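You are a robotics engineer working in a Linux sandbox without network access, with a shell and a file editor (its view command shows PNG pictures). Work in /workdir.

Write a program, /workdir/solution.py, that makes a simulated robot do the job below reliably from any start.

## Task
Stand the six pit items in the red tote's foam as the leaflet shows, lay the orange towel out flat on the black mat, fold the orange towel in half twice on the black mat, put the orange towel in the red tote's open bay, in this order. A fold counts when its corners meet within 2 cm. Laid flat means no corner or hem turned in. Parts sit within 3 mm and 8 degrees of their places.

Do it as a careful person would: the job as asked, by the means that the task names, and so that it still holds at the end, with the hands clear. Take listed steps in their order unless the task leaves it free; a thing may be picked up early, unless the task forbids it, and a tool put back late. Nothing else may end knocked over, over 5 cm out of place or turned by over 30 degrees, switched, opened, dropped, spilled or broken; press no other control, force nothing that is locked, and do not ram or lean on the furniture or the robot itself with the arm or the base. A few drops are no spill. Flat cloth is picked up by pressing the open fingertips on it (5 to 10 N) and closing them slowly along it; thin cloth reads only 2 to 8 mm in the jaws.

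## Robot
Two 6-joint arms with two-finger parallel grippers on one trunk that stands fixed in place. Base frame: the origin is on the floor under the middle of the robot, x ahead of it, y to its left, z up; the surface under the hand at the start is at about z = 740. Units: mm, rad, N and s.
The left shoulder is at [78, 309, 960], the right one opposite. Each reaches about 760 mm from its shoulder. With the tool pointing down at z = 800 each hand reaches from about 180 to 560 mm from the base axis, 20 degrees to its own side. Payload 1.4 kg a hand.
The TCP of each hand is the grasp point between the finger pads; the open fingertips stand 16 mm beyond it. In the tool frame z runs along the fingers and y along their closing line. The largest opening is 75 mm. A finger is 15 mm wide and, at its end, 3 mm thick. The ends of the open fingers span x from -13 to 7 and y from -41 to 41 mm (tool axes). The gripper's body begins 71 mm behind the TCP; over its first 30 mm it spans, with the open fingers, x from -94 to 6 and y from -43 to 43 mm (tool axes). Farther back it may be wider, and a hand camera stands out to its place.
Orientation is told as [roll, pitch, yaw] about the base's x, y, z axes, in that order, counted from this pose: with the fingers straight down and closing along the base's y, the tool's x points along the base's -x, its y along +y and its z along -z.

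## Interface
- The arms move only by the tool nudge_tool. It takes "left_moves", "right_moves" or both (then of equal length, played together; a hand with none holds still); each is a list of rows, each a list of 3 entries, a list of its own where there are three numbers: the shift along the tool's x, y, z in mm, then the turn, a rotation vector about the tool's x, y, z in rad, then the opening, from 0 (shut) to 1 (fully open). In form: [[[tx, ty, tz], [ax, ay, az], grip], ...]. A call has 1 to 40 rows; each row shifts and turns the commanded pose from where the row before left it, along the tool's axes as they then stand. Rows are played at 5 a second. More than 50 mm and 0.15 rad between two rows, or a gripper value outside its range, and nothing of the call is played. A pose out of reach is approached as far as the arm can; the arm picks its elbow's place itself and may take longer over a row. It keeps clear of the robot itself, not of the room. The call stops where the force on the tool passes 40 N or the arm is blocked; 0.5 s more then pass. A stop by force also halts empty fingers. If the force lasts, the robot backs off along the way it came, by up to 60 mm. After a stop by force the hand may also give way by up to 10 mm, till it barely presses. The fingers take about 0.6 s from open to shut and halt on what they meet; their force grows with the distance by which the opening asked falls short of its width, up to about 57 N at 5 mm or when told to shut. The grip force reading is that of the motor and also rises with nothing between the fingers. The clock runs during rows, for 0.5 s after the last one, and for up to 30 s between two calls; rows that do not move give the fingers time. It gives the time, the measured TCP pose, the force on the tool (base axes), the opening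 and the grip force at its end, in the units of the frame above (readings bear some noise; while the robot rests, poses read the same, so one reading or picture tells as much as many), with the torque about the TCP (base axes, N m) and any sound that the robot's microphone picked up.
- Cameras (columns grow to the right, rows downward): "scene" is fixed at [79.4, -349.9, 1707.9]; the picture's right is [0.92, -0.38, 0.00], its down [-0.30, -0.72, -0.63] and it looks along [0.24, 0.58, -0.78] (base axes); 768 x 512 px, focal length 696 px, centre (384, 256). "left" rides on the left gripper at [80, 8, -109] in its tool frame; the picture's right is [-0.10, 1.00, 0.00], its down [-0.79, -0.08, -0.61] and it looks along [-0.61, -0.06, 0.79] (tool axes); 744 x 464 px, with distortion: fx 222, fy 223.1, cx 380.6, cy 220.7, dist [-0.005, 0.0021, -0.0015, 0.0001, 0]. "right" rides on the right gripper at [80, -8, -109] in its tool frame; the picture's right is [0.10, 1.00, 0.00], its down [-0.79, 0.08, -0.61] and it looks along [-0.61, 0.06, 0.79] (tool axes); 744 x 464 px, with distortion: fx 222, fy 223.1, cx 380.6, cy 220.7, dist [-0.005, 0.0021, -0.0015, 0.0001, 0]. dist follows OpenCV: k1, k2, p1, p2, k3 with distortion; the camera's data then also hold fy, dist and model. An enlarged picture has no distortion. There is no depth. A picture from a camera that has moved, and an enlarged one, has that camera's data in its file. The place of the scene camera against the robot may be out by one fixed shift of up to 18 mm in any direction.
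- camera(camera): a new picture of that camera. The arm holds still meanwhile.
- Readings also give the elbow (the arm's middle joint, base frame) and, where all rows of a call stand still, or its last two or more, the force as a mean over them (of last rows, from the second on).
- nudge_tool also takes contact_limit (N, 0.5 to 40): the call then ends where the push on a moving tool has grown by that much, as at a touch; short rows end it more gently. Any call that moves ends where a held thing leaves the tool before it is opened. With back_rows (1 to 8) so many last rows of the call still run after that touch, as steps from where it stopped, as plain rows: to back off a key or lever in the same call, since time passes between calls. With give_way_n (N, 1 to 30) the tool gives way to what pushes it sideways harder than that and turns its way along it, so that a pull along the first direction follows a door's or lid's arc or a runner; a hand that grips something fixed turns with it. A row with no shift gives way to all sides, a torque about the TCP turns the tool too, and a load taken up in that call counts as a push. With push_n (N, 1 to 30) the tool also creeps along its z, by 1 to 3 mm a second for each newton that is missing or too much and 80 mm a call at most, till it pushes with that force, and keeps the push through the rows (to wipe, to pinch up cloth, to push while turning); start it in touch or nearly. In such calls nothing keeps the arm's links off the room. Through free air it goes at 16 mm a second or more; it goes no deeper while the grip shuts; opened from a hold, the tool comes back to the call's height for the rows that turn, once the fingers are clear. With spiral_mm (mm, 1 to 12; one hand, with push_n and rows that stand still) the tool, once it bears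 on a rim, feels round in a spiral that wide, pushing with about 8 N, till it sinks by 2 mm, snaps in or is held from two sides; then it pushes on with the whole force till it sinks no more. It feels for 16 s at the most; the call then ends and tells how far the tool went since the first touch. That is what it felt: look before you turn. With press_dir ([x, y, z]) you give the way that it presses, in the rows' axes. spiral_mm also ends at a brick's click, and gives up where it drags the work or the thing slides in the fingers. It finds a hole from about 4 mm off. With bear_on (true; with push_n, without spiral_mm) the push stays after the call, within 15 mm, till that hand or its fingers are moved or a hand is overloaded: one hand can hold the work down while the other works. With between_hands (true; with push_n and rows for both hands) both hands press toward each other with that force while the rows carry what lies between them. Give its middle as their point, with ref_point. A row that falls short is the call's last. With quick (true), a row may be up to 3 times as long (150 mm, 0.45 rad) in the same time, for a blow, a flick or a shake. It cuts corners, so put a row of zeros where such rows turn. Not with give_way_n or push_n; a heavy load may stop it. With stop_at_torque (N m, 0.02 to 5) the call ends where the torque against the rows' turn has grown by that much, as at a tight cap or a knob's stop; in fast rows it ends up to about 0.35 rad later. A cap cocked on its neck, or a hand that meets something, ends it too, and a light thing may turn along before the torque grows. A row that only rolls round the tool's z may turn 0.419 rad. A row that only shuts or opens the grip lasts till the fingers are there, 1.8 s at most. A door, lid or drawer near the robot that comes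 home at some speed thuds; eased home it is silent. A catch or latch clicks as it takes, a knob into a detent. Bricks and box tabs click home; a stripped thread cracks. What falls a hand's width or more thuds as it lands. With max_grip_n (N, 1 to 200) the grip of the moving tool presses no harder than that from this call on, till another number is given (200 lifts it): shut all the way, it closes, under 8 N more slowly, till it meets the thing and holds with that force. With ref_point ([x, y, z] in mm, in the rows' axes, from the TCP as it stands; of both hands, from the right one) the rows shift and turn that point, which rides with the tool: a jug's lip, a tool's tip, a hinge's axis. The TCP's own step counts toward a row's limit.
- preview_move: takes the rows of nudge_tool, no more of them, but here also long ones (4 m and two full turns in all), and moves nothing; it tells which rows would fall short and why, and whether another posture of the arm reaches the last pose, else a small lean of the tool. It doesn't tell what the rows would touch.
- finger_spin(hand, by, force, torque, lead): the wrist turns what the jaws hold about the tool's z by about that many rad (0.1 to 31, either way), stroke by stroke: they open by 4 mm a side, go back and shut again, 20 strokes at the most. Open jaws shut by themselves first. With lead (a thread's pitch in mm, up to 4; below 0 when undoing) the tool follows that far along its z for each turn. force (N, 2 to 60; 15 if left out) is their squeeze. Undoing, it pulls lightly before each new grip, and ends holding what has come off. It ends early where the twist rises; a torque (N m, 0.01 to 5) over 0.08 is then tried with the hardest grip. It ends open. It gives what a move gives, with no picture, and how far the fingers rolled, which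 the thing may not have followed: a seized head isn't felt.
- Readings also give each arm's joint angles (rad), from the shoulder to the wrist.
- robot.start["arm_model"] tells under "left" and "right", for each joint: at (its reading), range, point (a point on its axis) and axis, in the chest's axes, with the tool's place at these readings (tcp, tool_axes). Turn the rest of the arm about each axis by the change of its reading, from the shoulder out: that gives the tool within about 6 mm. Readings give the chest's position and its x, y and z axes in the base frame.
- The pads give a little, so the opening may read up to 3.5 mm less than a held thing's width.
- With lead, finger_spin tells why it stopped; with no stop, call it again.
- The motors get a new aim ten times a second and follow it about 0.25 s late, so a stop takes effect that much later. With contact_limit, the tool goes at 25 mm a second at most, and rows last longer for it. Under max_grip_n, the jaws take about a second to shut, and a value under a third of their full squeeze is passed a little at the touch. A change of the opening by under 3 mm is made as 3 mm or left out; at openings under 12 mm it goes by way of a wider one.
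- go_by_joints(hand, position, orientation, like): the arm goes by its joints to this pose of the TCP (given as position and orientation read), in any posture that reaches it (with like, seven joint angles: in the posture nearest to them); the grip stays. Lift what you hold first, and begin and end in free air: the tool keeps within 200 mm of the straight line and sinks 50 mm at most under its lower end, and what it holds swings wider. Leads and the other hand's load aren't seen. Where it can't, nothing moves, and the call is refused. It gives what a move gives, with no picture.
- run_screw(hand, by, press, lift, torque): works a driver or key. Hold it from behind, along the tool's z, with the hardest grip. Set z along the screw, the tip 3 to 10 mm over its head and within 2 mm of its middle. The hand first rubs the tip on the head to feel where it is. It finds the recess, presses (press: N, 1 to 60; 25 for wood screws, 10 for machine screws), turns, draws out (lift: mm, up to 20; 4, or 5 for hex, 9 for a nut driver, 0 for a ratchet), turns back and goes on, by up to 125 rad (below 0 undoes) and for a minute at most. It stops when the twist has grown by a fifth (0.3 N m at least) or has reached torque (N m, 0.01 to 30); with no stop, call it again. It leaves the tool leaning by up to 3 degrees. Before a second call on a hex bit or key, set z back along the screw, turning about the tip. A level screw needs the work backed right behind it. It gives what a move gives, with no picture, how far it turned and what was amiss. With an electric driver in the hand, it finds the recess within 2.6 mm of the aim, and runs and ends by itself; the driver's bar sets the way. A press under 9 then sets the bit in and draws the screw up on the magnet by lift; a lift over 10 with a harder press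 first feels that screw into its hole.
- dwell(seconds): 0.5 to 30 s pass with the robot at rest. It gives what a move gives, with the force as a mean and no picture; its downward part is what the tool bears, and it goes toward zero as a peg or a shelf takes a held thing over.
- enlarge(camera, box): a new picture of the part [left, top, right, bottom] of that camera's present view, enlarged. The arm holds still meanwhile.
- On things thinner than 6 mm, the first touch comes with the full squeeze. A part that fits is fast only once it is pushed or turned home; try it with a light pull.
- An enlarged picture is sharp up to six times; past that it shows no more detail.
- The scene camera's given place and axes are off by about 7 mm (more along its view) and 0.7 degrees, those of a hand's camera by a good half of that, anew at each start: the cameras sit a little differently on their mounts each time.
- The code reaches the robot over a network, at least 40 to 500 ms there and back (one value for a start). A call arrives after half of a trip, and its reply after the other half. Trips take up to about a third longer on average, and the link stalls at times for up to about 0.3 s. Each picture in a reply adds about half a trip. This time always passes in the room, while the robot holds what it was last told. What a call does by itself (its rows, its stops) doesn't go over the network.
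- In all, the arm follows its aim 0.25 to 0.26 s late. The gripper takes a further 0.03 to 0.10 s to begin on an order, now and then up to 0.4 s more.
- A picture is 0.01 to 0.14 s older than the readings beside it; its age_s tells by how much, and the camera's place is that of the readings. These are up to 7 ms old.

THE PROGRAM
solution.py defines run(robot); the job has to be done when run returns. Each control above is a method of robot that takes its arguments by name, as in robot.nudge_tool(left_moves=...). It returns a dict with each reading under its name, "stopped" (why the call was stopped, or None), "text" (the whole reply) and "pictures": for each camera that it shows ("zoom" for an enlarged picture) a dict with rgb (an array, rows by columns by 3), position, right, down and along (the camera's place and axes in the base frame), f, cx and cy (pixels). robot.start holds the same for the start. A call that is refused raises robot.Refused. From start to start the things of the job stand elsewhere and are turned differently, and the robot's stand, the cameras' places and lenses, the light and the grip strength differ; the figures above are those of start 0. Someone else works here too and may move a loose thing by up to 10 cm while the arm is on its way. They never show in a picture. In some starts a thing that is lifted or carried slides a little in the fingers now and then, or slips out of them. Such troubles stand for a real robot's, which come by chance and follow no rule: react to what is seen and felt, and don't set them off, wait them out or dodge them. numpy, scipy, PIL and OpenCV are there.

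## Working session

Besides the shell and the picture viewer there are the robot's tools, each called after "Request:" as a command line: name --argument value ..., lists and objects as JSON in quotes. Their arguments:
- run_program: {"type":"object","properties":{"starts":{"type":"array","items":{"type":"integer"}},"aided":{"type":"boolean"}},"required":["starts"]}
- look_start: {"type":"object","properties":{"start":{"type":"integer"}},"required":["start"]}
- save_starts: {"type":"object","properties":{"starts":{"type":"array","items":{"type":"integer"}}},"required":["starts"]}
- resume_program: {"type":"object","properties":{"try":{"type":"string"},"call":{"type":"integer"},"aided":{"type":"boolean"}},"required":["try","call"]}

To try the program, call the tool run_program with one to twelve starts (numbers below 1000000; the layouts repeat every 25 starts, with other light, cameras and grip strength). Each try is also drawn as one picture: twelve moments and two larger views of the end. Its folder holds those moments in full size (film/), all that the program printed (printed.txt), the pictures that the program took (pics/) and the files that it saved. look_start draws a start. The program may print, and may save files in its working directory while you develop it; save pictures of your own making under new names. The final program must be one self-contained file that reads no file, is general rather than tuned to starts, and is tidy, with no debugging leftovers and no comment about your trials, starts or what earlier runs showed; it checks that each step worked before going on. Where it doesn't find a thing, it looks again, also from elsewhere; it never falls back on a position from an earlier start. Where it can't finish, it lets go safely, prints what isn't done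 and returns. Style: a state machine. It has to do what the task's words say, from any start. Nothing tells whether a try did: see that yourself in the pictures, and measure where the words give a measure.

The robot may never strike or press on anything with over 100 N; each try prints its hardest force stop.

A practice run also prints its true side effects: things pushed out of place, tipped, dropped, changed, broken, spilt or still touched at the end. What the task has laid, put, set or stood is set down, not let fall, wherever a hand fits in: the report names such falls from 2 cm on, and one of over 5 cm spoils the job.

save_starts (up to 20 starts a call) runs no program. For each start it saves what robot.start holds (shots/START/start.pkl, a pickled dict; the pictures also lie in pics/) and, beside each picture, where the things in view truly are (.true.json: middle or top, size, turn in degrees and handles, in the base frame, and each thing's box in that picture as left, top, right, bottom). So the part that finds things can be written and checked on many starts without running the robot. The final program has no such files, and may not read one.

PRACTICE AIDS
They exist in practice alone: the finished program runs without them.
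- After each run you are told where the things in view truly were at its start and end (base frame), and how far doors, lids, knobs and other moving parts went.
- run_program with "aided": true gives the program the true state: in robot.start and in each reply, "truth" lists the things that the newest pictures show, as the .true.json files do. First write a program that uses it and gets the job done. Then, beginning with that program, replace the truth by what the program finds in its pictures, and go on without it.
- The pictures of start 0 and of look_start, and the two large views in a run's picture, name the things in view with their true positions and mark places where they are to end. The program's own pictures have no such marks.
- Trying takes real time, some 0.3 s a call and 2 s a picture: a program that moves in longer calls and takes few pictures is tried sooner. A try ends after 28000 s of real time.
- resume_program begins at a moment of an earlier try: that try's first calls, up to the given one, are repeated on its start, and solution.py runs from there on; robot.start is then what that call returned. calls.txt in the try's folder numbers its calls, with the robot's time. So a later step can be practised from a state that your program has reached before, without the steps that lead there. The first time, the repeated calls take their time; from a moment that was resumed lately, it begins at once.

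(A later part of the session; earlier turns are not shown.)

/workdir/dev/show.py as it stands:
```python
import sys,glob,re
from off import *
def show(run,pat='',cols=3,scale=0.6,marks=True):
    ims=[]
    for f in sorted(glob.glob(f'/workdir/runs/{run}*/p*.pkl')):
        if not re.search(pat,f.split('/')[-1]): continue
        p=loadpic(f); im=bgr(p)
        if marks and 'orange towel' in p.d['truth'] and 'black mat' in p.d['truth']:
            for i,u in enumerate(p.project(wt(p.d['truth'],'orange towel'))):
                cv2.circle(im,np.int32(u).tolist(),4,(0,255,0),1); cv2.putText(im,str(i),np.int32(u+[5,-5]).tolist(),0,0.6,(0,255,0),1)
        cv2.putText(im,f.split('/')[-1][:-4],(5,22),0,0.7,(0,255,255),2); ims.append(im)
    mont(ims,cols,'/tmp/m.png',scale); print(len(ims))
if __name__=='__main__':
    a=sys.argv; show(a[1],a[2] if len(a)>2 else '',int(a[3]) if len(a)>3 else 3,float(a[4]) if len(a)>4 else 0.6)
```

```bash
cd /workdir; cat src/30_rig.py
```

```text
# ---------------------------------------------------------------- moving and looking

NEVER = 1e3
NO_LAYER = 0.8


@dataclass
class Block:
    """An upright obstacle: the pose of its foot, its radius or half sides, and its height."""
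    frame: np.ndarray
    half: tuple
    height: float
    hollow: bool = False

    @property
    def top(self):
        return self.frame[2, 3] + self.height

    def across(self, points):
        """Level distance from the obstacle's side."""
        local = (points - self.frame[:3, 3]) @ self.frame[:3, :2]
        if len(self.half) == 1:
            return length(local) - self.half[0]
        across = corner_distance(abs(local[..., 0]) - self.half[0], abs(local[..., 1]) - self.half[1])
        return abs(across + 1.5) - 1.5 if self.hollow else across

    def corners(self, spacing=10):
        foot = outline(self.half, spacing)[0]
        return carry(self.frame, np.vstack([at_height(foot, 0.0), at_height(foot, self.height)]))


@dataclass
class Heap:
    """An upright obstacle over a convex outline that runs anticlockwise."""
    foot: np.ndarray
    top: float

    def across(self, points):
        outward = unit(np.roll(self.foot, -1, 0) - self.foot)[:, ::-1] * [1, -1]
        return (points[..., :2] @ outward.T - np.sum(self.foot * outward, 1)).max(-1)

    def corners(self):
        return np.vstack([at_height(self.foot, 0.0), at_height(self.foot, self.top / 2)])


def corner_distance(a, b):
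    """Signed distance from a right-angled corner, given those from its two sides."""
    return np.hypot(np.maximum(a, 0), np.maximum(b, 0)) + np.minimum(np.maximum(a, b), 0)


def room_distance(points):
    """Distance to what stands round the mat: sill, window, leaflet, and the next table's things."""
    x, y, z = np.moveaxis(points, -1, 0)
    sill = np.maximum(320 - y, z - 140)
    window = 385 - y
    leaflet = np.maximum(np.maximum(0.9 * (172 + 0.45 * z - x), y - 40), z - 270)
    next_table = np.maximum(y + 565, z - 80)
    return np.minimum(np.minimum(sill, window), np.minimum(leaflet, next_table))


def between(a, b, speed, turn_speed=0.12):
    """Poses on the straight way from a to b, one for each row."""
    twist = twist_between(a, b)
    count = int(np.ceil(max(length(twist[3:]) / speed, length(twist[:3]) / turn_speed, 1)))
    return [twisted(a, twist * (i + 1) / count) for i in range(count)]


class Rig:
    """The robot, moved and read in the world frame."""

    def __init__(self, robot):
        self.robot = robot
        self.readings = dict(robot.start)
        self.aim = {hand: self.read(hand) for hand in HANDS}
        self.opening = {hand: min(self.width(hand), FULL_OPENING) for hand in HANDS}
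        self.calibration = None
        self.blocks = {}
        self.filled = set()
        self.load = dict.fromkeys(HANDS)
        self.pressed = set()
        self.lenses = {}

    def call(self, control, **arguments):
        try:
            reply = getattr(self.robot, control)(**arguments)
        except self.robot.Refused as refusal:
            raise StepFailed(f"{control} was refused: {refusal}") from refusal
        self.readings.update(reply)
        return reply

    def read(self, hand):
        turn = Rotation.from_euler("xyz", self.readings[hand + "_orientation"]).as_matrix()
        return pose(self.readings[hand + "_position"], turn @ TOOL_DOWN)

    def joints(self, hand):
        return np.delete(self.readings[hand + "_joint angles"], 2)

    def width(self, hand):
        return self.readings[hand + "_gripper_width"]

    def tool(self, hand):
        return self.calibration.true_pose(hand, self.read(hand), self.joints(hand))

    def root(self, hand):
        return carry(self.calibration.base, arm_root(hand)[None])[0]

    def solve(self, hand, tools):
        return solve_joints(hand, inverse(self.calibration.base) @ tools)

    def hand_points(self, hand, opening=None):
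        """Tool-frame points and radii of the hand as it is, with its load, or of the bare hand at an opening."""
        points, radii = hand_balls(self.width(hand) if opening is None else opening)
        if self.load[hand] is None or opening is not None:
            return points, radii
        return np.vstack([points, self.load[hand]]), np.r_[radii, np.zeros(len(self.load[hand]))]

    def body(self, hand, q, opening=None):
        """World points and radii of the whole arm and of what it holds."""
        arm, arm_radii = arm_balls(hand, q)
        points, radii = self.hand_points(hand, opening)
        points = np.concatenate([carry(link_frames(hand, q)[6], points), arm], -2)
        return carry(self.calibration.base, points), np.r_[radii, arm_radii]

    def bulk(self, hand, q):
        """A few large balls round the arm, for keeping the two arms apart."""
        arm, radii = arm_balls(hand, q)
        balls = np.vstack([HAND_BALLS, [(-5, 0, -5, 25), (-25, 35, -55, 40), (-25, -35, -55, 40), (-60, 0, -85, 55)]])
        frames = link_frames(hand, q)
        joints = [carry(frames[0], -np.outer((0, 60), UP)), carry(frames[1], UPPER_ARM * UP[None])]
        points = np.concatenate([carry(frames[6], balls[:, :3]), *joints, arm], -2)
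        return carry(self.calibration.base, points), np.r_[balls[:, 3], 65, 65, 80, radii]

    def arms_apart(self, hand, q, other_q):
        (a, a_radii), (b, b_radii) = self.bulk(hand, q), self.bulk(OTHER[hand], other_q)
        return (length(a[..., :, None, :] - b[..., None, :, :]) - a_radii[:, None] - b_radii).min((-1, -2))

    def crowding(self, hand, q):
        """What it costs to come near the other arm while that holds something and cannot make way."""
        return 0.1 * np.maximum(60 - self.arms_apart(hand, q, self.joints(OTHER[hand])), 0) * self.holds(OTHER[hand])

    def pocket(self, item):
        return self.calibration.tote @ flat_pose(*item.middle, 0, POCKET_FLOOR)

    def obstacles(self):
        base, tote = self.calibration.base, self.calibration.tote
        return {"trunk": Block(base @ pose([45, 0, 790]), (132, 442), 67),
                "mast": Block(base @ pose([-30, 0, 850]), (60,), 1000),
                "rim": Block(tote, tuple(TOTE_HALF), RIM_TOP, hollow=True),
                "foam": Block(tote @ flat_pose(*FOAM_MIDDLE, 0), tuple(FOAM_HALF), FOAM_TOP), **self.blocks}

    def distance(self, points, spare=()):
        """Distance from points to the nearest obstacle that is not spared."""
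        nearest = room_distance(points)
        if "table" not in spare:
            nearest = np.minimum(nearest, points[..., 2])
        for name, block in self.obstacles().items():
            if name not in spare:
                nearest = np.minimum(nearest, corner_distance(block.across(points), points[..., 2] - block.top))
        return nearest

    def pose_costs(self, hand, tools, opening, spare=()):
        """How awkward each tool pose is for working on the table; NEVER or more where it cannot be taken."""
        costs = np.full(tools.shape[:-2], NEVER)
        lean = np.arccos(np.clip(-tools[..., 2, 2], -1, 1))
        index = np.nonzero(lean < 1.0)
        q, margin = self.solve(hand, tools[index])
        margin = np.minimum(margin, self.solve(hand, shifted(tools[index], 50 * UP))[1] + 0.1)
        index, q, margin = tuple(axis[margin > 0.05] for axis in index), q[margin > 0.05], margin[margin > 0.05]
        points, radii = self.body(hand, q, opening)
        floor = (self.distance(points, (*spare, *self.blocks)) - radii).min(-1)
        room = (self.distance(points, (*spare, "table", "foam", "rim", "towel")) - radii).min(-1)
        costs[index] = (lean[index] ** 2 + 6 * np.maximum(0.25 - margin, 0) + 0.1 * abs(q[:, 5])
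                        + 0.02 * np.maximum(7 - room, 0) ** 2 + NEVER * ((floor < 0) | (room < -5)))
        if "towel" in self.blocks and "towel" not in spare:
            costs[index] += 0.03 * np.maximum(-(self.distance(points, spare) - radii).min(-1), 0)
        return costs

    def clearance(self, hand, q, spare=(), opening=None):
        points, radii = self.body(hand, q, opening)
        return (self.distance(points, spare) - radii).min(-1)

    def play(self, aims, openings=None, **options):
        """Plays base-frame aims row by row; tells why the robot stopped, or None."""
        count = max(len(way) for way in aims.values())
        for first in range(0, count, 40):
            moves, reached = {}, dict(self.aim)
            for hand, way in aims.items():
                rows = moves[hand + "_moves"] = []
                widths = np.broadcast_to((openings or {}).get(hand, self.opening[hand]), count)
                for i in range(first, min(first + 40, count)):
                    goal = way[min(i, len(way) - 1)]
                    step = inverse(reached[hand]) @ goal
                    reached[hand], self.opening[hand] = goal, float(np.clip(widths[i], 0, FULL_OPENING))
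                    rows.append([step[:3, 3].tolist(), to_rotvec(step[:3, :3]).tolist(),
                                 self.opening[hand] / FULL_OPENING])
            reply = self.call("nudge_tool", **moves, **options)
            for hand in aims:
                self.aim[hand] = reached[hand]
                if reply["stopped"] or f"{hand} hand out of reach" in reply["text"] or "push_n" in options:
                    self.aim[hand] = self.read(hand)
                    self.pressed.add(hand)
            if reply["stopped"]:
                return reply["stopped"]
        return None

    def hang_free(self, hand):
        """Once a hand that pressed on something or strayed is in free air again, its aim is where it is."""
        behind = twist_between(self.aim[hand], self.read(hand))
        if hand in self.pressed or length(behind[3:]) > 28 or length(behind[:3]) > 0.1:
            self.aim[hand] = self.read(hand)
            self.pressed.discard(hand)

    def move(self, hand, goal, speed=30, opening=None, **options):
        """Takes one hand straight to a world pose, at so many mm a row."""
        way = between(self.aim[hand], self.calibration.reading_for(hand, goal), speed)
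        return self.play({hand: way}, None if opening is None else {hand: opening}, **options)

    def shift(self, hand, by, speed=20, **options):
        """Shifts the hand's aim by a world vector."""
        goal = shifted(self.aim[hand], np.asarray(by) @ self.calibration.base[:3, :3])
        return self.play({hand: between(self.aim[hand], goal, speed)}, **options)

    def lower(self, hand, goal, limit=12):
        """Takes a hand down to a world pose, keeping its present lag; tells whether it met something. The joints'
        friction may stop it too, so it goes on more gently for as long as it gets ahead."""
        left = np.inf
        for force in (limit, limit / 2, limit / 2):
            miss = twist_between(self.read(hand), self.calibration.reading_for(hand, goal))
            if length(miss[3:]) > left - 4:
                break
            left = length(miss[3:])
            if not self.play({hand: between(self.aim[hand], twisted(self.aim[hand], miss), 5)}, contact_limit=force):
                return False
        return True

    def lift(self, hand, by, speed=12):
        """Raises a hand until it truly has risen, however deep its aim lay."""
        top = self.tool(hand)[2, 3] + by
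        for _ in range(5):
            self.shift(hand, (top - self.tool(hand)[2, 3]) * UP, speed)
            if self.tool(hand)[2, 3] > top - by / 3:
                break
        self.hang_free(hand)

    def settle(self, hand, goal, within=0.6, tries=5):
        """Works the soft, sticky joints up to a nearby pose."""
        for _ in range(tries):
            miss = twist_between(self.read(hand), self.calibration.reading_for(hand, goal))
            if length(miss[3:] * [1, 1, 0.6]) < within and length(miss[:3]) < 0.02:
                return
            aim = twisted(self.aim[hand], miss * np.repeat([0.5, 0.9], 3))
            self.play({hand: between(self.aim[hand], aim, 10) + [aim]})

    def grip(self, hand, opening, rows=1, **options):
        widths = np.linspace(min(self.width(hand), FULL_OPENING), opening, rows + 1)[1:]
        return self.play({hand: [self.aim[hand]] * rows}, {hand: widths}, **options)

    def holds(self, hand):
        return self.load[hand] is not None and self.width(hand) > NO_LAYER

    def let_go(self, hand):
        """Sets down what the hand holds, opens the fingers, wide for cloth, and, if the hand is low, raises it."""
        if self.holds(hand):
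            self.lower(hand, shifted(self.tool(hand), -self.tool(hand)[2, 3] * UP), limit=9)
        self.load[hand] = None
        if self.opening[hand] < 1:
            self.grip(hand, self.width(hand) + (16 if self.width(hand) > 10 else 50), rows=3)
        height = self.tool(hand)[2, 3]
        if height < 95:
            self.lift(hand, 115 - height, speed=20)

    def route(self, hand, goal_q, spare=()):
        """Postures on a clear way through the joints' space."""
        start, other_q = self.joints(hand), self.joints(OTHER[hand])
        share = np.linspace(0, 1, 25)[:, None]
        straight = start + share * (goal_q - start)
        rng = np.random.default_rng(0)

        def room(q):
            return np.min([self.clearance(hand, q, spare), self.arms_apart(hand, q, other_q),
                           shoulder_gap(hand, link_frames(hand, q)[6])], 0)

        ends = room(np.array([start, goal_q]))
        need = np.minimum(25, np.minimum(ends[0] - 1 + 120 * share[:, 0], ends[1] - 1 + 120 * share[::-1, 0]))
        bow, shape = np.zeros((2, 6)), np.sin(np.pi * share * [1, 2])
        for size, count in ((0, 1), (0.2, 60), (0.3, 80), (0.3, 80), (0.2, 80)):
            bows = bow + size * rng.normal(size=(count, 2, 6)) * [[1], [0.4]] * [0.5, 1, 1, 1, 0.5, 0.3]
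            bows[0] = bow
            ways = np.clip(straight + shape @ bows, np.minimum(JOINT_LOW + 0.02, straight),
                           np.maximum(JOINT_HIGH - 0.02, straight))
            lack = np.maximum(need - room(ways), 0)
            best = np.argmin(lack.sum(1) + 3 * length(bows.reshape(count, -1)))
            bow = bows[best]
            if lack[best].max() < 1:
                return ways[best]
        if (room(ways[best]) < np.minimum(need, 8)).any():
            raise StepFailed(f"the {hand} arm has no clear way")
        return ways[best]

    def travel(self, hand, goal, opening=None, spare=(), speed=45):
        """Takes one hand through free air to a world pose."""
        self.hang_free(hand)
        goal_q, margin = solve_joints(hand, self.calibration.reading_for(hand, goal))
        if margin < -0.25:
            raise StepFailed(f"the {hand} arm does not reach")
        way = self.route(hand, np.clip(goal_q, JOINT_LOW + 0.01, JOINT_HIGH - 0.01), spare)
        self.pass_through({hand: link_frames(hand, way[1:])[6]}, speed, opening)

    def glide(self, hand, goal, gap=15, speed=15):
        """Carries a load level and low, round or over what is in the way, so that it cannot fall far."""
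        self.hang_free(hand)
        start, share = self.tool(hand), np.linspace(0, 1, 40)[:, None]
        turn = goal[:3, :3] @ start[:3, :3].T
        yaw = np.arctan2(turn[1, 0] - turn[0, 1], turn[0, 0] + turn[1, 1])
        tilts = from_rotvec(share * to_rotvec(turn_about(2, -yaw) @ turn)) @ start[:3, :3]
        turns = turn_about(2, share.T * [[yaw], [yaw - np.copysign(2 * np.pi, yaw)]]) @ tilts
        bows = np.random.default_rng(0).normal(size=(60, 2, 2)) * np.linspace(0, 90, 60)[:, None, None] * [[1], [0.5]]
        places = start[:3, 3] + share * (goal - start)[:3, 3] + at_height(np.sin(np.pi * share * [1, 2]) @ bows, 0.0)
        tools = pose(places[:, None], turns).reshape(-1, len(share), 4, 4)
        points, radii = self.hand_points(hand)
        points = carry(tools, points)
        ground = np.zeros(points.shape[:-1])
        for block in self.obstacles().values():
            beside = block.across(points) - radii
            neared = (beside < np.maximum(beside[:, [0, -1]].min(1, keepdims=True) - 2, 3)).any(1, keepdims=True)
            ground = np.maximum(ground, (block.top + 5) * (neared & (beside < 22)))
        lift = maximum_filter1d(np.maximum(ground + radii + gap - points[..., 2], 0).max(-1), 3)
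        tools[..., 2, 3] += lift
        q, margin = self.solve(hand, tools)
        room = np.minimum((room_distance(points + lift[..., None, None] * UP) - radii).min(-1),
                          self.arms_apart(hand, q, self.joints(OTHER[hand])))
        bad = (margin < np.minimum(0.15, margin[:, [0, -1]].min(1, keepdims=True) - 0.01).clip(0.02))
        bad |= (room < min(gap, room[:, [0, -1]].min() - 1))
        cost = np.sum(length(np.diff(tools[..., :3, 3], axis=1)) * (20 + lift[:, 1:]), 1) + 1e7 * bad.any(1)
        if cost.min() >= 1e7:
            return self.travel(hand, shifted(goal, 25 * UP), speed=speed)
        self.pass_through({hand: [self.calibration.reading_for(hand, tool) for tool in tools[cost.argmin()]]}, speed)

    def pass_through(self, marks, speed, opening=None, slack=35):
        """Plays equally long chains of base-frame aims, one for each hand, at an even pace."""
        marks = {hand: [self.aim[hand], *way] for hand, way in marks.items()}
        steps = {hand: np.array([twist_between(a, b) for a, b in zip(way, way[1:])]) for hand, way in marks.items()}
        quick = bool(speed >= 50)
        pace = np.max([np.maximum(length(way[:, 3:]) / speed, length(way[:, :3]) / (0.4 if quick else 0.135))
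                       for way in steps.values()], 0)
        time = np.r_[0, np.cumsum(pace + 1e-6)]
        rows = np.interp(np.linspace(0, time[-1], int(np.ceil(time[-1])) + 1)[1:-1], time, np.arange(len(time)))
        aims = {hand: [twisted(way[int(row)], steps[hand][int(row)] * (row % 1)) for row in rows] + way[-1:] * 2
                for hand, way in marks.items()}
        stopped = self.play(aims, None if opening is None else dict.fromkeys(marks, opening), quick=quick)
        for hand, way in marks.items():
            if stopped or length(self.read(hand)[:3, 3] - way[-1][:3, 3]) > slack:
                raise StepFailed(f"the {hand} arm fell short ({stopped or 'out of reach'})")

    def rest_pose(self, hand):
        """A raised pose near the arm's own shoulder that is clear of the room and of the work."""
        swings = np.radians(np.arange(-50, 80, 10))
        q = np.tile([0, -0.55, 2.15, 1.2, np.pi / 2, 0], (len(swings), 1))
        q[:, 0] = -swings
        merit = np.minimum(self.clearance(hand, q), 50) - 10 * abs(swings - 0.45)
        return self.calibration.base @ link_frames(hand, q[merit.argmax()])[6]

    def rest(self, hand):
        goal = self.rest_pose(hand)
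        if length(goal[:3, 3] - self.tool(hand)[:3, 3]) > 60:
            self.travel(hand, goal)

    def calibrate(self, pictures):
        """Starts the calibration from pictures of the present moment; tells whether they show the station."""
        mat = find_mat(pictures)
        if mat is None:
            return False

        def agreement(order):
            self.calibration = Calibration(mat, pictures[0].stated[:3, 2])
            for picture in order:
                if picture.camera != "scene":
                    self.calibration.see_fingers(picture, self.width(picture.camera))
                self.register(picture)
            return sum(picture.merit for picture in order)

        merit = agreement(max((pictures[i:] + pictures[:i] for i in range(len(pictures))), key=agreement))
        self.calibration.settled = True
        return merit > 60

    def register(self, picture):
        """Finds the picture's true pose, with the robot's own parts masked out."""
        hand = picture.camera
        picture.hidden[:] = 0
        arm = () if hand == "scene" else (self.read(hand), self.joints(hand))
        picture.frame, _ = self.calibration.camera_frame(picture, *(arm or (None, None)))
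        for other in HANDS:
            tool = self.tool(other)
            parts = [finger_points(self.width(other), side) for side in (1, -1)] + [BODY_CORNERS]
            if other == hand:
                parts = [piece for finger in parts[:2] for piece in (finger[:24], finger[18:])] + parts[2:]
                parts.append(np.array(list(itertools.product((-14, -44), (-32, 32), (-100, -175))), float))
            else:
                picture.hide_balls(*self.body(other, self.joints(other)))
            for points in parts:
                if other == hand or picture.depth(carry(tool, points)).min() > 30:
                    picture.hide_hull(carry(tool, points), 1.0 if other == hand else 6)
        trunk = self.obstacles()["trunk"].corners(spacing=20)
        if (picture.depth(trunk) > 20).any():
            picture.hide_hull(trunk[picture.depth(trunk) > 20], 0)
        by_robot = picture.hidden.copy()
        loads = [carry(self.tool(other), load) for other, load in self.load.items() if load is not None]
        for points in loads + [block.corners() for name, block in self.blocks.items() if name != "towel"]:
            if len(points) and picture.depth(points).min() > 20:
                picture.hide_hull(points, 2)
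        picture.covered = cv2.dilate(picture.hidden, np.ones((9, 9)))
        picture.orange = towel_pixels(picture)
        picture.hidden[cv2.dilate(cv2.erode(picture.orange, np.ones((5, 5))), np.ones((9, 9))) > 0.5] = 255
        self.calibration.see_station(picture, *arm, filled=self.filled)
        self.blocks.update({name: block_of(ITEMS[name], self.pocket(ITEMS[name])) for name in self.filled})
        picture.hidden = by_robot
        add_bleached(picture)
        return picture

    def snapshot(self, camera):
        self.lenses[camera] = self.call("camera", camera=camera)["pictures"][camera]
        return Picture(self.lenses[camera], camera)

    def look(self, camera, around=None, margin=15):
        """A registered picture; enlarged round the given world points, if any."""
        if around is None or camera == "scene":
            lens = self.register(self.snapshot(camera))
            if around is None:
                return lens
        else:
            lens = Picture(self.lenses[camera], camera)
            lens.frame, _ = self.calibration.camera_frame(lens, self.read(camera), self.joints(camera))
        pixels = np.clip(lens.project(around), 0, lens.size)
        low, high = pixels.min(0) - margin, pixels.max(0) + margin
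        size = lens.size * np.clip(((high - low) / lens.size).max(), 1 / 5.5, 0.97)
        corner = np.clip((low + high - size) / 2, 0, lens.size - size)
        reply = self.call("enlarge", camera=camera, box=np.r_[corner, corner + size].astype(int).tolist())
        return self.register(Picture(reply["pictures"]["zoom"], camera))

    def viewpoint(self, hand, target, distance, steep=1.0, gaze=0.3):
        """A clear tool pose whose camera sees the target, ahead of the fingertips, from high above."""
        azimuth, lean, roll, far, ahead = (grid.ravel() for grid in np.meshgrid(
            heading(target - self.root(hand)) + np.radians([-30, -15, 0, 15, 30]), np.radians(np.arange(-18, 80, 8)),
            [0.0], distance * np.array([0.85, 1, 1.2, 1.5]), np.radians([12, 18, 24, 30])))
        turn = tool_turn(azimuth, lean, roll)
        sight = np.column_stack([-np.sin(ahead), 0 * ahead, np.cos(ahead)]) * far[:, None]
        tools = pose(target - np.einsum("nij,nj->ni", turn, sight + camera_mount(hand)[:3, 3]), turn)
        q, margin = self.solve(hand, tools)
        cost = (steep * abs(lean + ahead) + abs(np.log(far / distance)) + 1.5 * abs(ahead - gaze)
                + 0.2 * abs(q[:, 5]) + 20 * np.maximum(0.1 - margin, 0)
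                + 0.1 * np.maximum(35 - self.clearance(hand, q), 0) + self.crowding(hand, q))
        return tools[cost.argmin()]

    def nearest_hand(self, place):
        return min(HANDS, key=lambda hand: length(self.root(hand) - place))

    def lookouts(self):
        """Hands and the places that they look at in a search, nearest to where a hand is first."""
        targets = at_height(np.array([(0, -110), (-10, -390), (0, 130), (-130, -230), (130, -230)]), 0.0)
        pairs = [(hand, target) for hand in HANDS for target in targets if length(self.root(hand) - target) < 800]
        return sorted(pairs, key=lambda pair: length(self.tool(pair[0])[:3, 3] - pair[1]))

    def make_way(self, hand, goal):
        """Rests the other arm if it is free and near this hand's way to the goal."""
        way = np.linspace(self.joints(hand), self.solve(hand, goal)[0], 8)
        if not self.holds(OTHER[hand]) and self.arms_apart(hand, way, self.joints(OTHER[hand])).min() < 70:
            self.rest(OTHER[hand])

    def go(self, hand, goal, **options):
        self.make_way(hand, goal)
        self.travel(hand, goal, **options)
```

```bash
cd /workdir/dev; cat V T; cat ttrace.py full.py; cat ed.py e_.py | head -60; cat pk.py seq.py
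```

```text
#!/bin/bash
for s in "$@"; do echo "==== $s"; ./T $s 200 | sed -n '/STATE inspect/,$p' | grep -v "STATE inspect\|STATE choose\|^TOWEL\|steered\|PINCH\|corner \[\|NEAT\|LAY" | sed 's/ call.*//;s/STATE //' | tr '\n' ' ' | sed 's/ BOX/\n/g' | sed -E 's/ \(-?[0-9]+,-?[0-9]+ ([3-9]|[0-9][0-9])\.[0-9]\)//g' | awk '$0!=p{print} {p=$0}'| cut -c1-260; done
#!/bin/bash
for f in /workdir/runs/$1*/log.txt; do echo "== $f"; grep -v "^ *\[\|fix \|^ *[~^]*$" $f | sed 's/, /,/g;s/\.\([] ]\)/\1/g;s/  */ /g' | awk '$0!=p{print} {p=$0}' | cut -c1-${2:-170}; done
LIMIT=2900; VERB=0
def tw(tag=''):
    r=wtruth('orange towel')
    if r is None: return
    c,o=r; dbg('TOWEL',tag,c.astype(int).tolist(),o); return c
def film(rig,tag='',cam='scene'):
    if 'orange towel' not in SPY.truth: return
    p=rig.look(cam); return tw(tag)
def _wrapc(cls,n,after=None,before=None):
    f=getattr(cls,n)
    def g(self,*a,**k):
        if before: before(self,*a,**k)
        r=f(self,*a,**k)
        if after: after(self,r,*a,**k)
        return r
    setattr(cls,n,g)
def _cs(c):
    r=wtruth('orange towel'); return f'({c.place[0]:.0f},{c.place[1]:.0f} {c.doubt:.1f}{"T" if r and length(r[0][:,:2]-c.place).min()<11 else ""})'
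_wrapc(Spread,'__init__',lambda s,r,*a,**k:VERB and (dbg('  SPREAD area %.2f open %d'%(s.area/112000,s.open_ended.sum()),*map(_cs,s.corners)),tw()))
_wrapc(ClothHands,'take_hold',before=lambda s,h,T:dbg('  PINCH',h,T[:2,3].round(),'closing',np.degrees(heading(T[:3,1])).round(),'lean',np.degrees(np.arcsin(-T[2,0])).round(),'width',s.rig.width(h),'tips',s.tips(h).round(),'true',*_near(T[:2,3])))
_wrapc(ClothHands,'stretch',lambda s,r,*a,**k:(dbg('  SPAN',r),film(s.rig,'stretched')))
def gap(tag):
    if 'orange towel' not in SPY.truth: return
    c=wtruth('orange towel')[0]; c=c[np.lexsort((c[:,2],(c[:,1]-c[:,1].min())//200))]; g=max(length(a[:2]-b[:2]) for a in c for b in c)
    dbg('   GAP',tag,*([int(g),(c[1:]-c[0]).astype(int).tolist()] if g<150 else ['pairs',(c[1::2]-c[::2]).astype(int).tolist()]),'at',c[0])
_wrapc(ClothHands,'steer',lambda s,r,ways,*a,**k:(VERB or max(length(r[h][:3,3]-s.tips(h)) for h in ways)>25) and dbg('  steered',*[f'{h[0]} {r[h][:3,3].round()} {s.tips(h).round()} bend {np.degrees(length(s.bend[h].ravel())):.0f} w{s.rig.width(h)}' for h in ways]))
_wrapc(ClothHands,'survey',lambda s,r,*a,**k:(dbg('  BOX %.2f'%(r.area/112000),*[np.round(x) for x in r.box(np.pi/2)[::2]],*map(_cs,r.corners)),tw(),gap('survey') if len(a)>1 else 0))
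def _near(p):
    r=wtruth('orange towel')
    return [] if r is None else [(c-at_height(p,0.)).round().astype(int).tolist() for c in r[0] if length(c[:2]-p)<110]
_wrapc(Spread,'corner_like',lambda s,r,c,*a:dbg('  corner' if r is not c else '  UNSEEN corner',r.place.round(),'true-seen',*_near(r.place)))
_wrapc(Spread,'is_neat',lambda s,r,f,*a,**k:k or dbg('  NEAT',f,r,'cut',[int(length(s.rim-c.place).min()) for c in s.box_corners(0.)]))
_wrapc(ClothHands,'lay',lambda s,r,ways,*a:dbg('  LAY',*[f'{h[0]} {w[0].round()} {w[-1].round()} at {s.tips(h).round()}' for h,w in ways.items()]))
def _rs(machine,patience):
    state=machine.begin
    while state is not None and patience>0 and time.time()-SPY.t0<LIMIT:
        it=getattr(machine,'item',None)
        dbg('STATE',state.__name__,it.name if it else '',wtruth(it.name) if it else '','call',SPY.n,'real %.0f'%(time.time()-SPY.t0))
        try: state=state()
        except StepFailed as failure:
            print(f"Setback: {failure}."); state,patience=machine.recover,patience-1
run_states=_rs
def _trace(cls):
    for n,f in list(vars(cls).items()):
        if n in('begin','choose','search','hover','pick','carry_over','insert','set_down','release','draw_tote_out','finish','slide_tote_back','recover','put_aside'):
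            def g(self,f=f,n=n):
                it=getattr(self,'item',None); dbg('STATE',n,it.name if it else '',wtruth(it.name) if it else ''); return f(self)
            setattr(cls,n,g)
_plan=Packer.plan
def _plan2(self,*a):
    t=time.time(); tr=_plan(self,*a); T=tr.start@tr.grasp; E=tr.end@tr.grasp
    dbg('PLAN',self.item.name,tr.hand,'lean',np.degrees(np.arcsin(-T[2,0])),np.degrees(np.arcsin(-E[2,0])),'w',tr.width,tr.into_pocket,tr.start[:3,3],tr.start[2,:3],'->',tr.end[:3,3],tr.end[2,:3],time.time()-t); return tr
Packer.plan=_plan2
_fi=fit_item
def fit_item(p,it,F,cov):
    G,fit=_fi(p,it,F,cov)
    who=sys._getframe(1).f_code.co_name
    if who not in('find_item','match') or who=='match' and cov[0,0]<0.001: dbg('    ',who,it.name,fit.matched,fit.share,np.degrees(fit.change[:3]),fit.change[3:],'mid',carry(G,np.array([[0,0,it.height/2]]))[0],'tilt',np.degrees(np.arccos(min(1,G[2,2]))),wtruth(it.name))
    return G,fit
_fd=find_item
def find_item(p,it,tote,tipped=False,expected=None):
    c,F=_fd(p,it,tote,tipped,expected)
    if tipped: dbg('     find',it.name,c,*(() if F is None else (carry(F,np.array([[0,0,it.height/2]]))[0],F[2,:3])),wtruth(it.name))
    return c,F
_run=run
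@harness
def run(robot):
    _run(robot)
import glob
class Ed:
    def __init__(s,n): s.f=glob.glob(f'/workdir/src/{n}_*.py')[0] if isinstance(n,int) or n.isdigit() else n; s.s=open(s.f).read()
    def rep(s,a,b):
        assert s.s.count(a)==1,(s.s.count(a),a); s.s=s.s.replace(a,b); return s.save()
    def span(s,a,z,b):
        assert s.s.count(a)==1,(s.s.count(a),a); i=s.s.index(a); j=s.s.index(z,i+1) if z else len(s.s); s.s=s.s[:i]+b+s.s[j:]; return s.save()
    def before(s,a,b): return s.rep(a,b+a)
    def save(s): open(s.f,'w').write(s.s); return s
from ed import Ed
e=Ed(40)
e.span("        frame, fit = fit_item(picture, sunk, seat,","    def grasp_costs",'''        coloured = not item.hues or match_colour(picture, likeness(picture, item.hues), sunk, seat, 2)[0] > 0.06
        hidden = picture.shows(picture.project(carry(seat, sunk.points))).mean() < 0.4
        frame, upright = fit_item(picture, sunk, seat, np.diag(np.square([0.02, 0.02, 0.02, 0.6, 0.6, 1.5])))
        fit, least = upright, max(1.2 * upright.share, 0.75)
        for guess in leaning_poses(item, seat) if least < 1 and not hidden else ():
            trial_frame, trial = fit_item(picture, item.sunk(guess), guess, np.diag(np.square([0.12, 0.12, 0.05, 2.5, 2.5, 2.5])))
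            if trial.share > max(least, fit.share) and trial.matched > max(1.15 * upright.matched, 30):
                frame, fit = trial_frame, trial
        down = length((frame - seat) @ [0, 0, item.height / 2, 1]) < 4.4 and frame[2, 2] > np.cos(np.radians(11))
        seated = coloured and fit.share > 0.45 and down or hidden and item.name in rig.filled
        self.forget(item)
        if seated:
            self.note(item, seat)
            rig.filled.add(item.name)
        elif fit is not upright:
            self.note(item, frame)
        return seated

''')
e.rep("if attempt and self.height_left() > 3.5:","if 3.5 < self.height_left() < (NEVER if attempt else 7):")
import sys
from show import *
# pk.py run:call ... : first picture at/after call
ims=[]
for a in sys.argv[3:]:
    run,n=a.split(':'); 
    for n in n.split(','):
        g=[f for f in sorted(glob.glob(f'/workdir/runs/{run}*/p*.pkl'),key=lambda f:int(re.search(r'/p(\d+)_',f)[1])) if int(re.search(r'/p(\d+)_',f)[1])>=int(n)]
        p=loadpic(g[0]); im=bgr(p)
        if 'orange towel' in p.d['truth'] and 'black mat' in p.d['truth']:
            for i,u in enumerate(p.project(wt(p.d['truth'],'orange towel'))):
                cv2.circle(im,np.int32(u).tolist(),4,(0,255,0),1)
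        s=min(744/im.shape[1],464/im.shape[0]); im=cv2.resize(im,None,fx=s,fy=s); o=np.zeros((464,744,3),np.uint8); o[:im.shape[0],:im.shape[1]]=im[:464,:744]
        cv2.putText(o,run[-7:]+' '+g[0].split('/')[-1][:-4],(5,22),0,0.7,(0,255,255),2); ims.append(o)
mont(ims,int(sys.argv[1]),'/tmp/m.png',float(sys.argv[2]))
"""seq.py cols scale run... : top view at every survey, with the pinches that followed"""
from top import *
import re
ims=[]
for run in sys.argv[3:]:
    run,_,sl=run.partition(':'); L=open(glob.glob(f'/workdir/runs/{run}/log.txt')[0]).read().split('\n'); cams=[]; mine=[]; on=False; y=0
    for l in L:
        if l.startswith(('STATE inspect','STATE check_')): cams=[]; on=True
        m=re.match(r'\s*\[(\d+)\] camera camera=(left|right)',l)
        if m and on: cams.append(m[1])
        if l.startswith('  BOX') and cams: mine.append(top('/'.join([run]+cams))); on=False; y=45; cv2.putText(mine[-1],l.split()[1],(5,y),0,0.8,(255,255,255),2)
        m=re.match(r'\s*PINCH (\w+) \[\s*(\S+)\s+(\S+)\s*\] closing (\S+)',l)
        if m and mine:
            c=np.array([float(m[2]),float(m[3])]); d=26*bearing(np.radians(float(m[4])))
            cv2.line(mine[-1],*[[int(290-p[1]),int(230-p[0])] for p in (c-d,c+d)],(255,255,0) if m[1]=='left' else (0,0,255),3)
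        if mine and not on and l.startswith(('STATE','  SPAN','Setb')): y+=24; cv2.putText(mine[-1],l.split()[1] if l[:4]!='Setb' else l[9:50],(5,y),0,0.7,(255,255,255),2)
    ims+=eval(f'mine[{sl.replace("-",":") or ":"}]')
mont(ims,int(sys.argv[1]),'/tmp/m.png',float(sys.argv[2]))
```

```bash
cd /workdir; grep -nE "STATE (take_hem|lay_under|find_mates|bring_down)|Setback" runs/084_start106/log.txt | cut -c1-200 | head -30;  grep -nE "STATE (take_hem|lay_under|find_mates|bring_down)|Setback" runs/084_start109/log.txt | cut -c1-200 | head -30
```

```text
1096:STATE take_hem   call 459 real 1546
1123:STATE lay_under   call 475 real 1629
1129:STATE find_mates   call 479 real 1654
1179:Setback: the lower corners are not in sight.
1569:STATE take_hem   call 711 real 2507
1595:STATE lay_under   call 726 real 2559
1601:STATE find_mates   call 730 real 2574
1654:Setback: the lower corners are not in sight.
1742:STATE take_hem   call 799 real 2777
1767:STATE lay_under   call 813 real 2858
1773:STATE find_mates   call 817 real 2883
1828:Setback: the lower corners are not in sight.
920:Setback: the left hand does not get the towel's corner.
1221:STATE take_hem   call 570 real 1911
1247:STATE lay_under   call 585 real 1980
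1253:STATE find_mates   call 589 real 1998
1307:Setback: the lower corners are not in sight.
```

```bash
cd /workdir; sed -n 1096,1180p runs/084_start106/log.txt | grep -v "fix " | cut -c1-190 | head -80; cd dev; python3 pk.py 2 0.8 084_start106:480,481,489,490,498,499
```

```text
STATE take_hem   call 459 real 1546
  corner [-160. -216.] true-seen [0, 4, 15]
  corner [-164.  161.] true-seen [-5, 1, 9]
  [460] nudge_tool lx8 p[549.8, 232.2, 854.7] F[3.3, -1.8, 0.8] w52.4 g0.0 quick=False t=744.1 real=2.2  
  [461] camera camera=left t=None real=2.5  
  corner [-161.  162.] true-seen [-8, 0, 9]
  [462] nudge_tool lx2 p[552.7, 231.3, 802.0] F[-0.4, -0.4, 1.9] w52.4 g0.1  t=745.8 real=1.0  
  [463] camera camera=left t=None real=1.9  
  [464] nudge_tool lx4 p[553.3, 227.1, 783.0] F[0.2, 0.7, 0.5] w52.4 g0.0  t=747.6 real=1.4  
  [465] nudge_tool lx2 p[550.4, 225.0, 776.1] F[-4.3, 0.4, 0.6] w52.4 g0.0  t=748.6 real=1.0  
  [466] nudge_tool lx2 p[554.5, 224.2, 779.3] F[-3.1, 1.1, 0.7] w52.4 g0.0  t=749.6 real=0.7  
  [467] nudge_tool lx27 p[547.8, 218.5, 782.2] F[-0.4, -0.1, -1.3] w4.4 g50.9 max_grip_n=200 t=755.6 real=16.7  
  PINCH left [-151.  140.] closing 91.0 lean 24.0 width 4.4 tips [-151.  132.   25.] true [-18, -9, 26]
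  [468] nudge_tool rx23 p[318.3, -9.2, 855.7] F[-1.7, -0.9, 0.1] w52.0 g0.1 quick=False t=761.0 real=14.1  
  [469] camera camera=right t=None real=2.8  
  corner [-168. -212.] true-seen [3, 0, 13]
  [470] nudge_tool rx6 p[305.0, 9.9, 800.1] F[-0.4, -4.5, 0.9] w52.0 g0.0  t=763.2 real=5.2  
  [471] camera camera=right t=None real=1.5  
  [472] nudge_tool rx3 p[306.0, 13.1, 786.0] F[-0.4, -0.5, 1.2] w52.0 g0.0  t=764.8 real=4.2  
  [473] nudge_tool rx2 p[303.9, 7.7, 778.5] F[-1.1, -2.5, 0.8] w52.0 g0.0  t=765.8 real=2.5  
  [474] nudge_tool rx2 p[304.9, 8.2, 778.8] F[-0.4, -2.7, 1.0] w52.0 g0.0  t=766.8 real=2.8  
  [475] nudge_tool rx27 p[312.0, 19.5, 792.6] F[1.2, 2.0, -1.8] w4.8 g50.9 max_grip_n=200 t=773.3 real=20.6  
  PINCH right [-157. -193.] closing -89.0 lean -18.0 width 4.8 tips [-160. -181.   33.] true [-4, 11, 46]
STATE lay_under   call 475 real 1629
  [476] nudge_tool lx9 p[566.8, 221.3, 1025.2] F[7.3, -3.7, 3.5] w4.4 g51.4 rx9 p[339.8, 13.8, 1033.0] F[2.2, 5.7, 0.6] w4.8 g51.5 quick=False t=775.9 real=8.9  
  [477] dwell seconds=1.0 t=777.5 real=4.5  
  [478] nudge_tool lx3 p[654.2, 139.0, 874.6] F[-3.1, -0.4, -0.3] w4.1 g51.2 rx3 p[446.6, -72.3, 899.8] F[2.5, 1.1, 1.3] w4.8 g50.5 quick=True t=778.9 real=4.7  
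  [479] nudge_tool lx6 p[694.0, 98.2, 828.0] F[-0.5, -1.7, -1.0] w4.1 g50.9 rx6 p[484.4, -111.9, 845.9] F[3.9, 2.1, -0.3] w4.8 g51.0 quick=False t=780.8 real=6.2  
  LAY l [-135.  167.  280.] [ 50. 167.  90.] at [ 44. 155.  71.] r [-135. -167.  280.] [  50. -167.   90.] at [  50. -154.   86.]
STATE find_mates   call 479 real 1654
  [480] camera camera=left t=None real=1.9  
  UNSEEN corner [-36. 199.] true-seen [-67, -9, 3] [62, -47, 64]
  [481] camera camera=right t=None real=3.4  
  UNSEEN corner [ -35. -197.] true-seen [-54, -9, 7] [84, 43, 101]
  [482] nudge_tool lx5 p[672.6, 123.1, 818.4] F[3.8, -2.3, -1.9] w4.1 g51.4 rx5 p[459.0, -82.3, 832.4] F[0.3, 0.2, 0.5] w4.8 g51.3 quick=False t=783.4 real=11.3  
  [483] camera camera=left t=None real=2.1  
  UNSEEN corner [-71. 199.] true-seen [-32, -9, 3] [61, -45, 57]
  [484] camera camera=right t=None real=2.9  
  UNSEEN corner [ -70. -197.] true-seen [-19, -9, 7] [82, 45, 88]
  [485] nudge_tool lx5 p[653.7, 147.8, 832.7] F[0.8, -1.9, -0.3] w4.1 g51.6 rx5 p[434.1, -56.4, 820.5] F[0.9, -0.1, 0.8] w4.8 g51.5 quick=False t=785.9 real=6.4  
  [486] camera camera=left t=None real=1.6  
  UNSEEN corner [-106.  199.] true-seen [3, -9, 3] [65, -42, 73]
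  [487] camera camera=right t=None real=2.5  
  UNSEEN corner [-105. -197.] true-seen [16, -9, 7] [82, 46, 76]
  [488] nudge_tool lx5 p[627.7, 175.7, 815.3] F[5.8, -2.9, -0.3] w4.1 g50.6 rx5 p[407.8, -32.4, 818.1] F[-1.1, -1.2, 0.9] w4.8 g50.6 quick=False t=788.4 real=6.5  
  [489] camera camera=left t=None real=1.4  
  corner [-102.  190.] true-seen [-1, 0, 3] [21, -33, 57]
  [490] camera camera=right t=None real=2.3  
  UNSEEN corner [-140. -197.] true-seen [50, -9, 7] [82, 46, 73]
  [491] nudge_tool lx4 p[627.5, 170.4, 832.2] F[-2.4, -0.8, -0.2] w4.1 g50.9 rx4 p[382.3, -8.1, 819.8] F[-0.4, -1.3, 0.0] w4.4 g50.8 quick=False t=790.7 real=4.9  
  [492] camera camera=left t=None real=1.9  
  corner [-103.  190.] true-seen [-1, 0, 3] [26, -35, 74]
  [493] camera camera=right t=None real=3.3  
  UNSEEN corner [-179. -196.] true-seen [89, -10, 7] [86, 43, 74]
  [494] nudge_tool lx4 p[621.1, 170.2, 823.0] F[-4.8, -0.8, 1.1] w4.1 g51.1 rx4 p[359.0, 14.8, 822.7] F[-0.1, -3.4, -0.2] w4.4 g50.8 quick=False t=793.0 real=6.0  
  [495] camera camera=left t=None real=1.8  
  corner [-103.  190.] true-seen [-1, 0, 3] [22, -38, 65]
  [496] camera camera=right t=None real=2.8  
  UNSEEN corner [-216. -194.] true-seen [90, 40, 77]
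  [497] nudge_tool lx4 p[610.4, 173.8, 805.3] F[4.5, -1.9, -0.3] w4.1 g50.9 rx4 p[337.1, 33.0, 815.0] F[3.5, 4.4, -0.6] w4.4 g50.9 quick=False t=795.3 real=6.1  
  [498] camera camera=left t=None real=1.6  
  corner [-99. 186.] true-seen [-2, 0, 3] [6, -38, 47]
  [499] camera camera=right t=None real=2.8  
  UNSEEN corner [-248. -193.] true-seen [95, 37, 68]
  [500] nudge_tool lx3 p[612.4, 172.2, 821.2] F[-2.7, -0.5, -1.0] w4.1 g50.8 rx3 p[336.9, 35.9, 829.8] F[1.1, -1.8, 0.7] w4.4 g51.0 quick=False t=797.3 real=5.9  
Setback: the lower corners are not in sight.
STATE recover   call 500 real 1737
```

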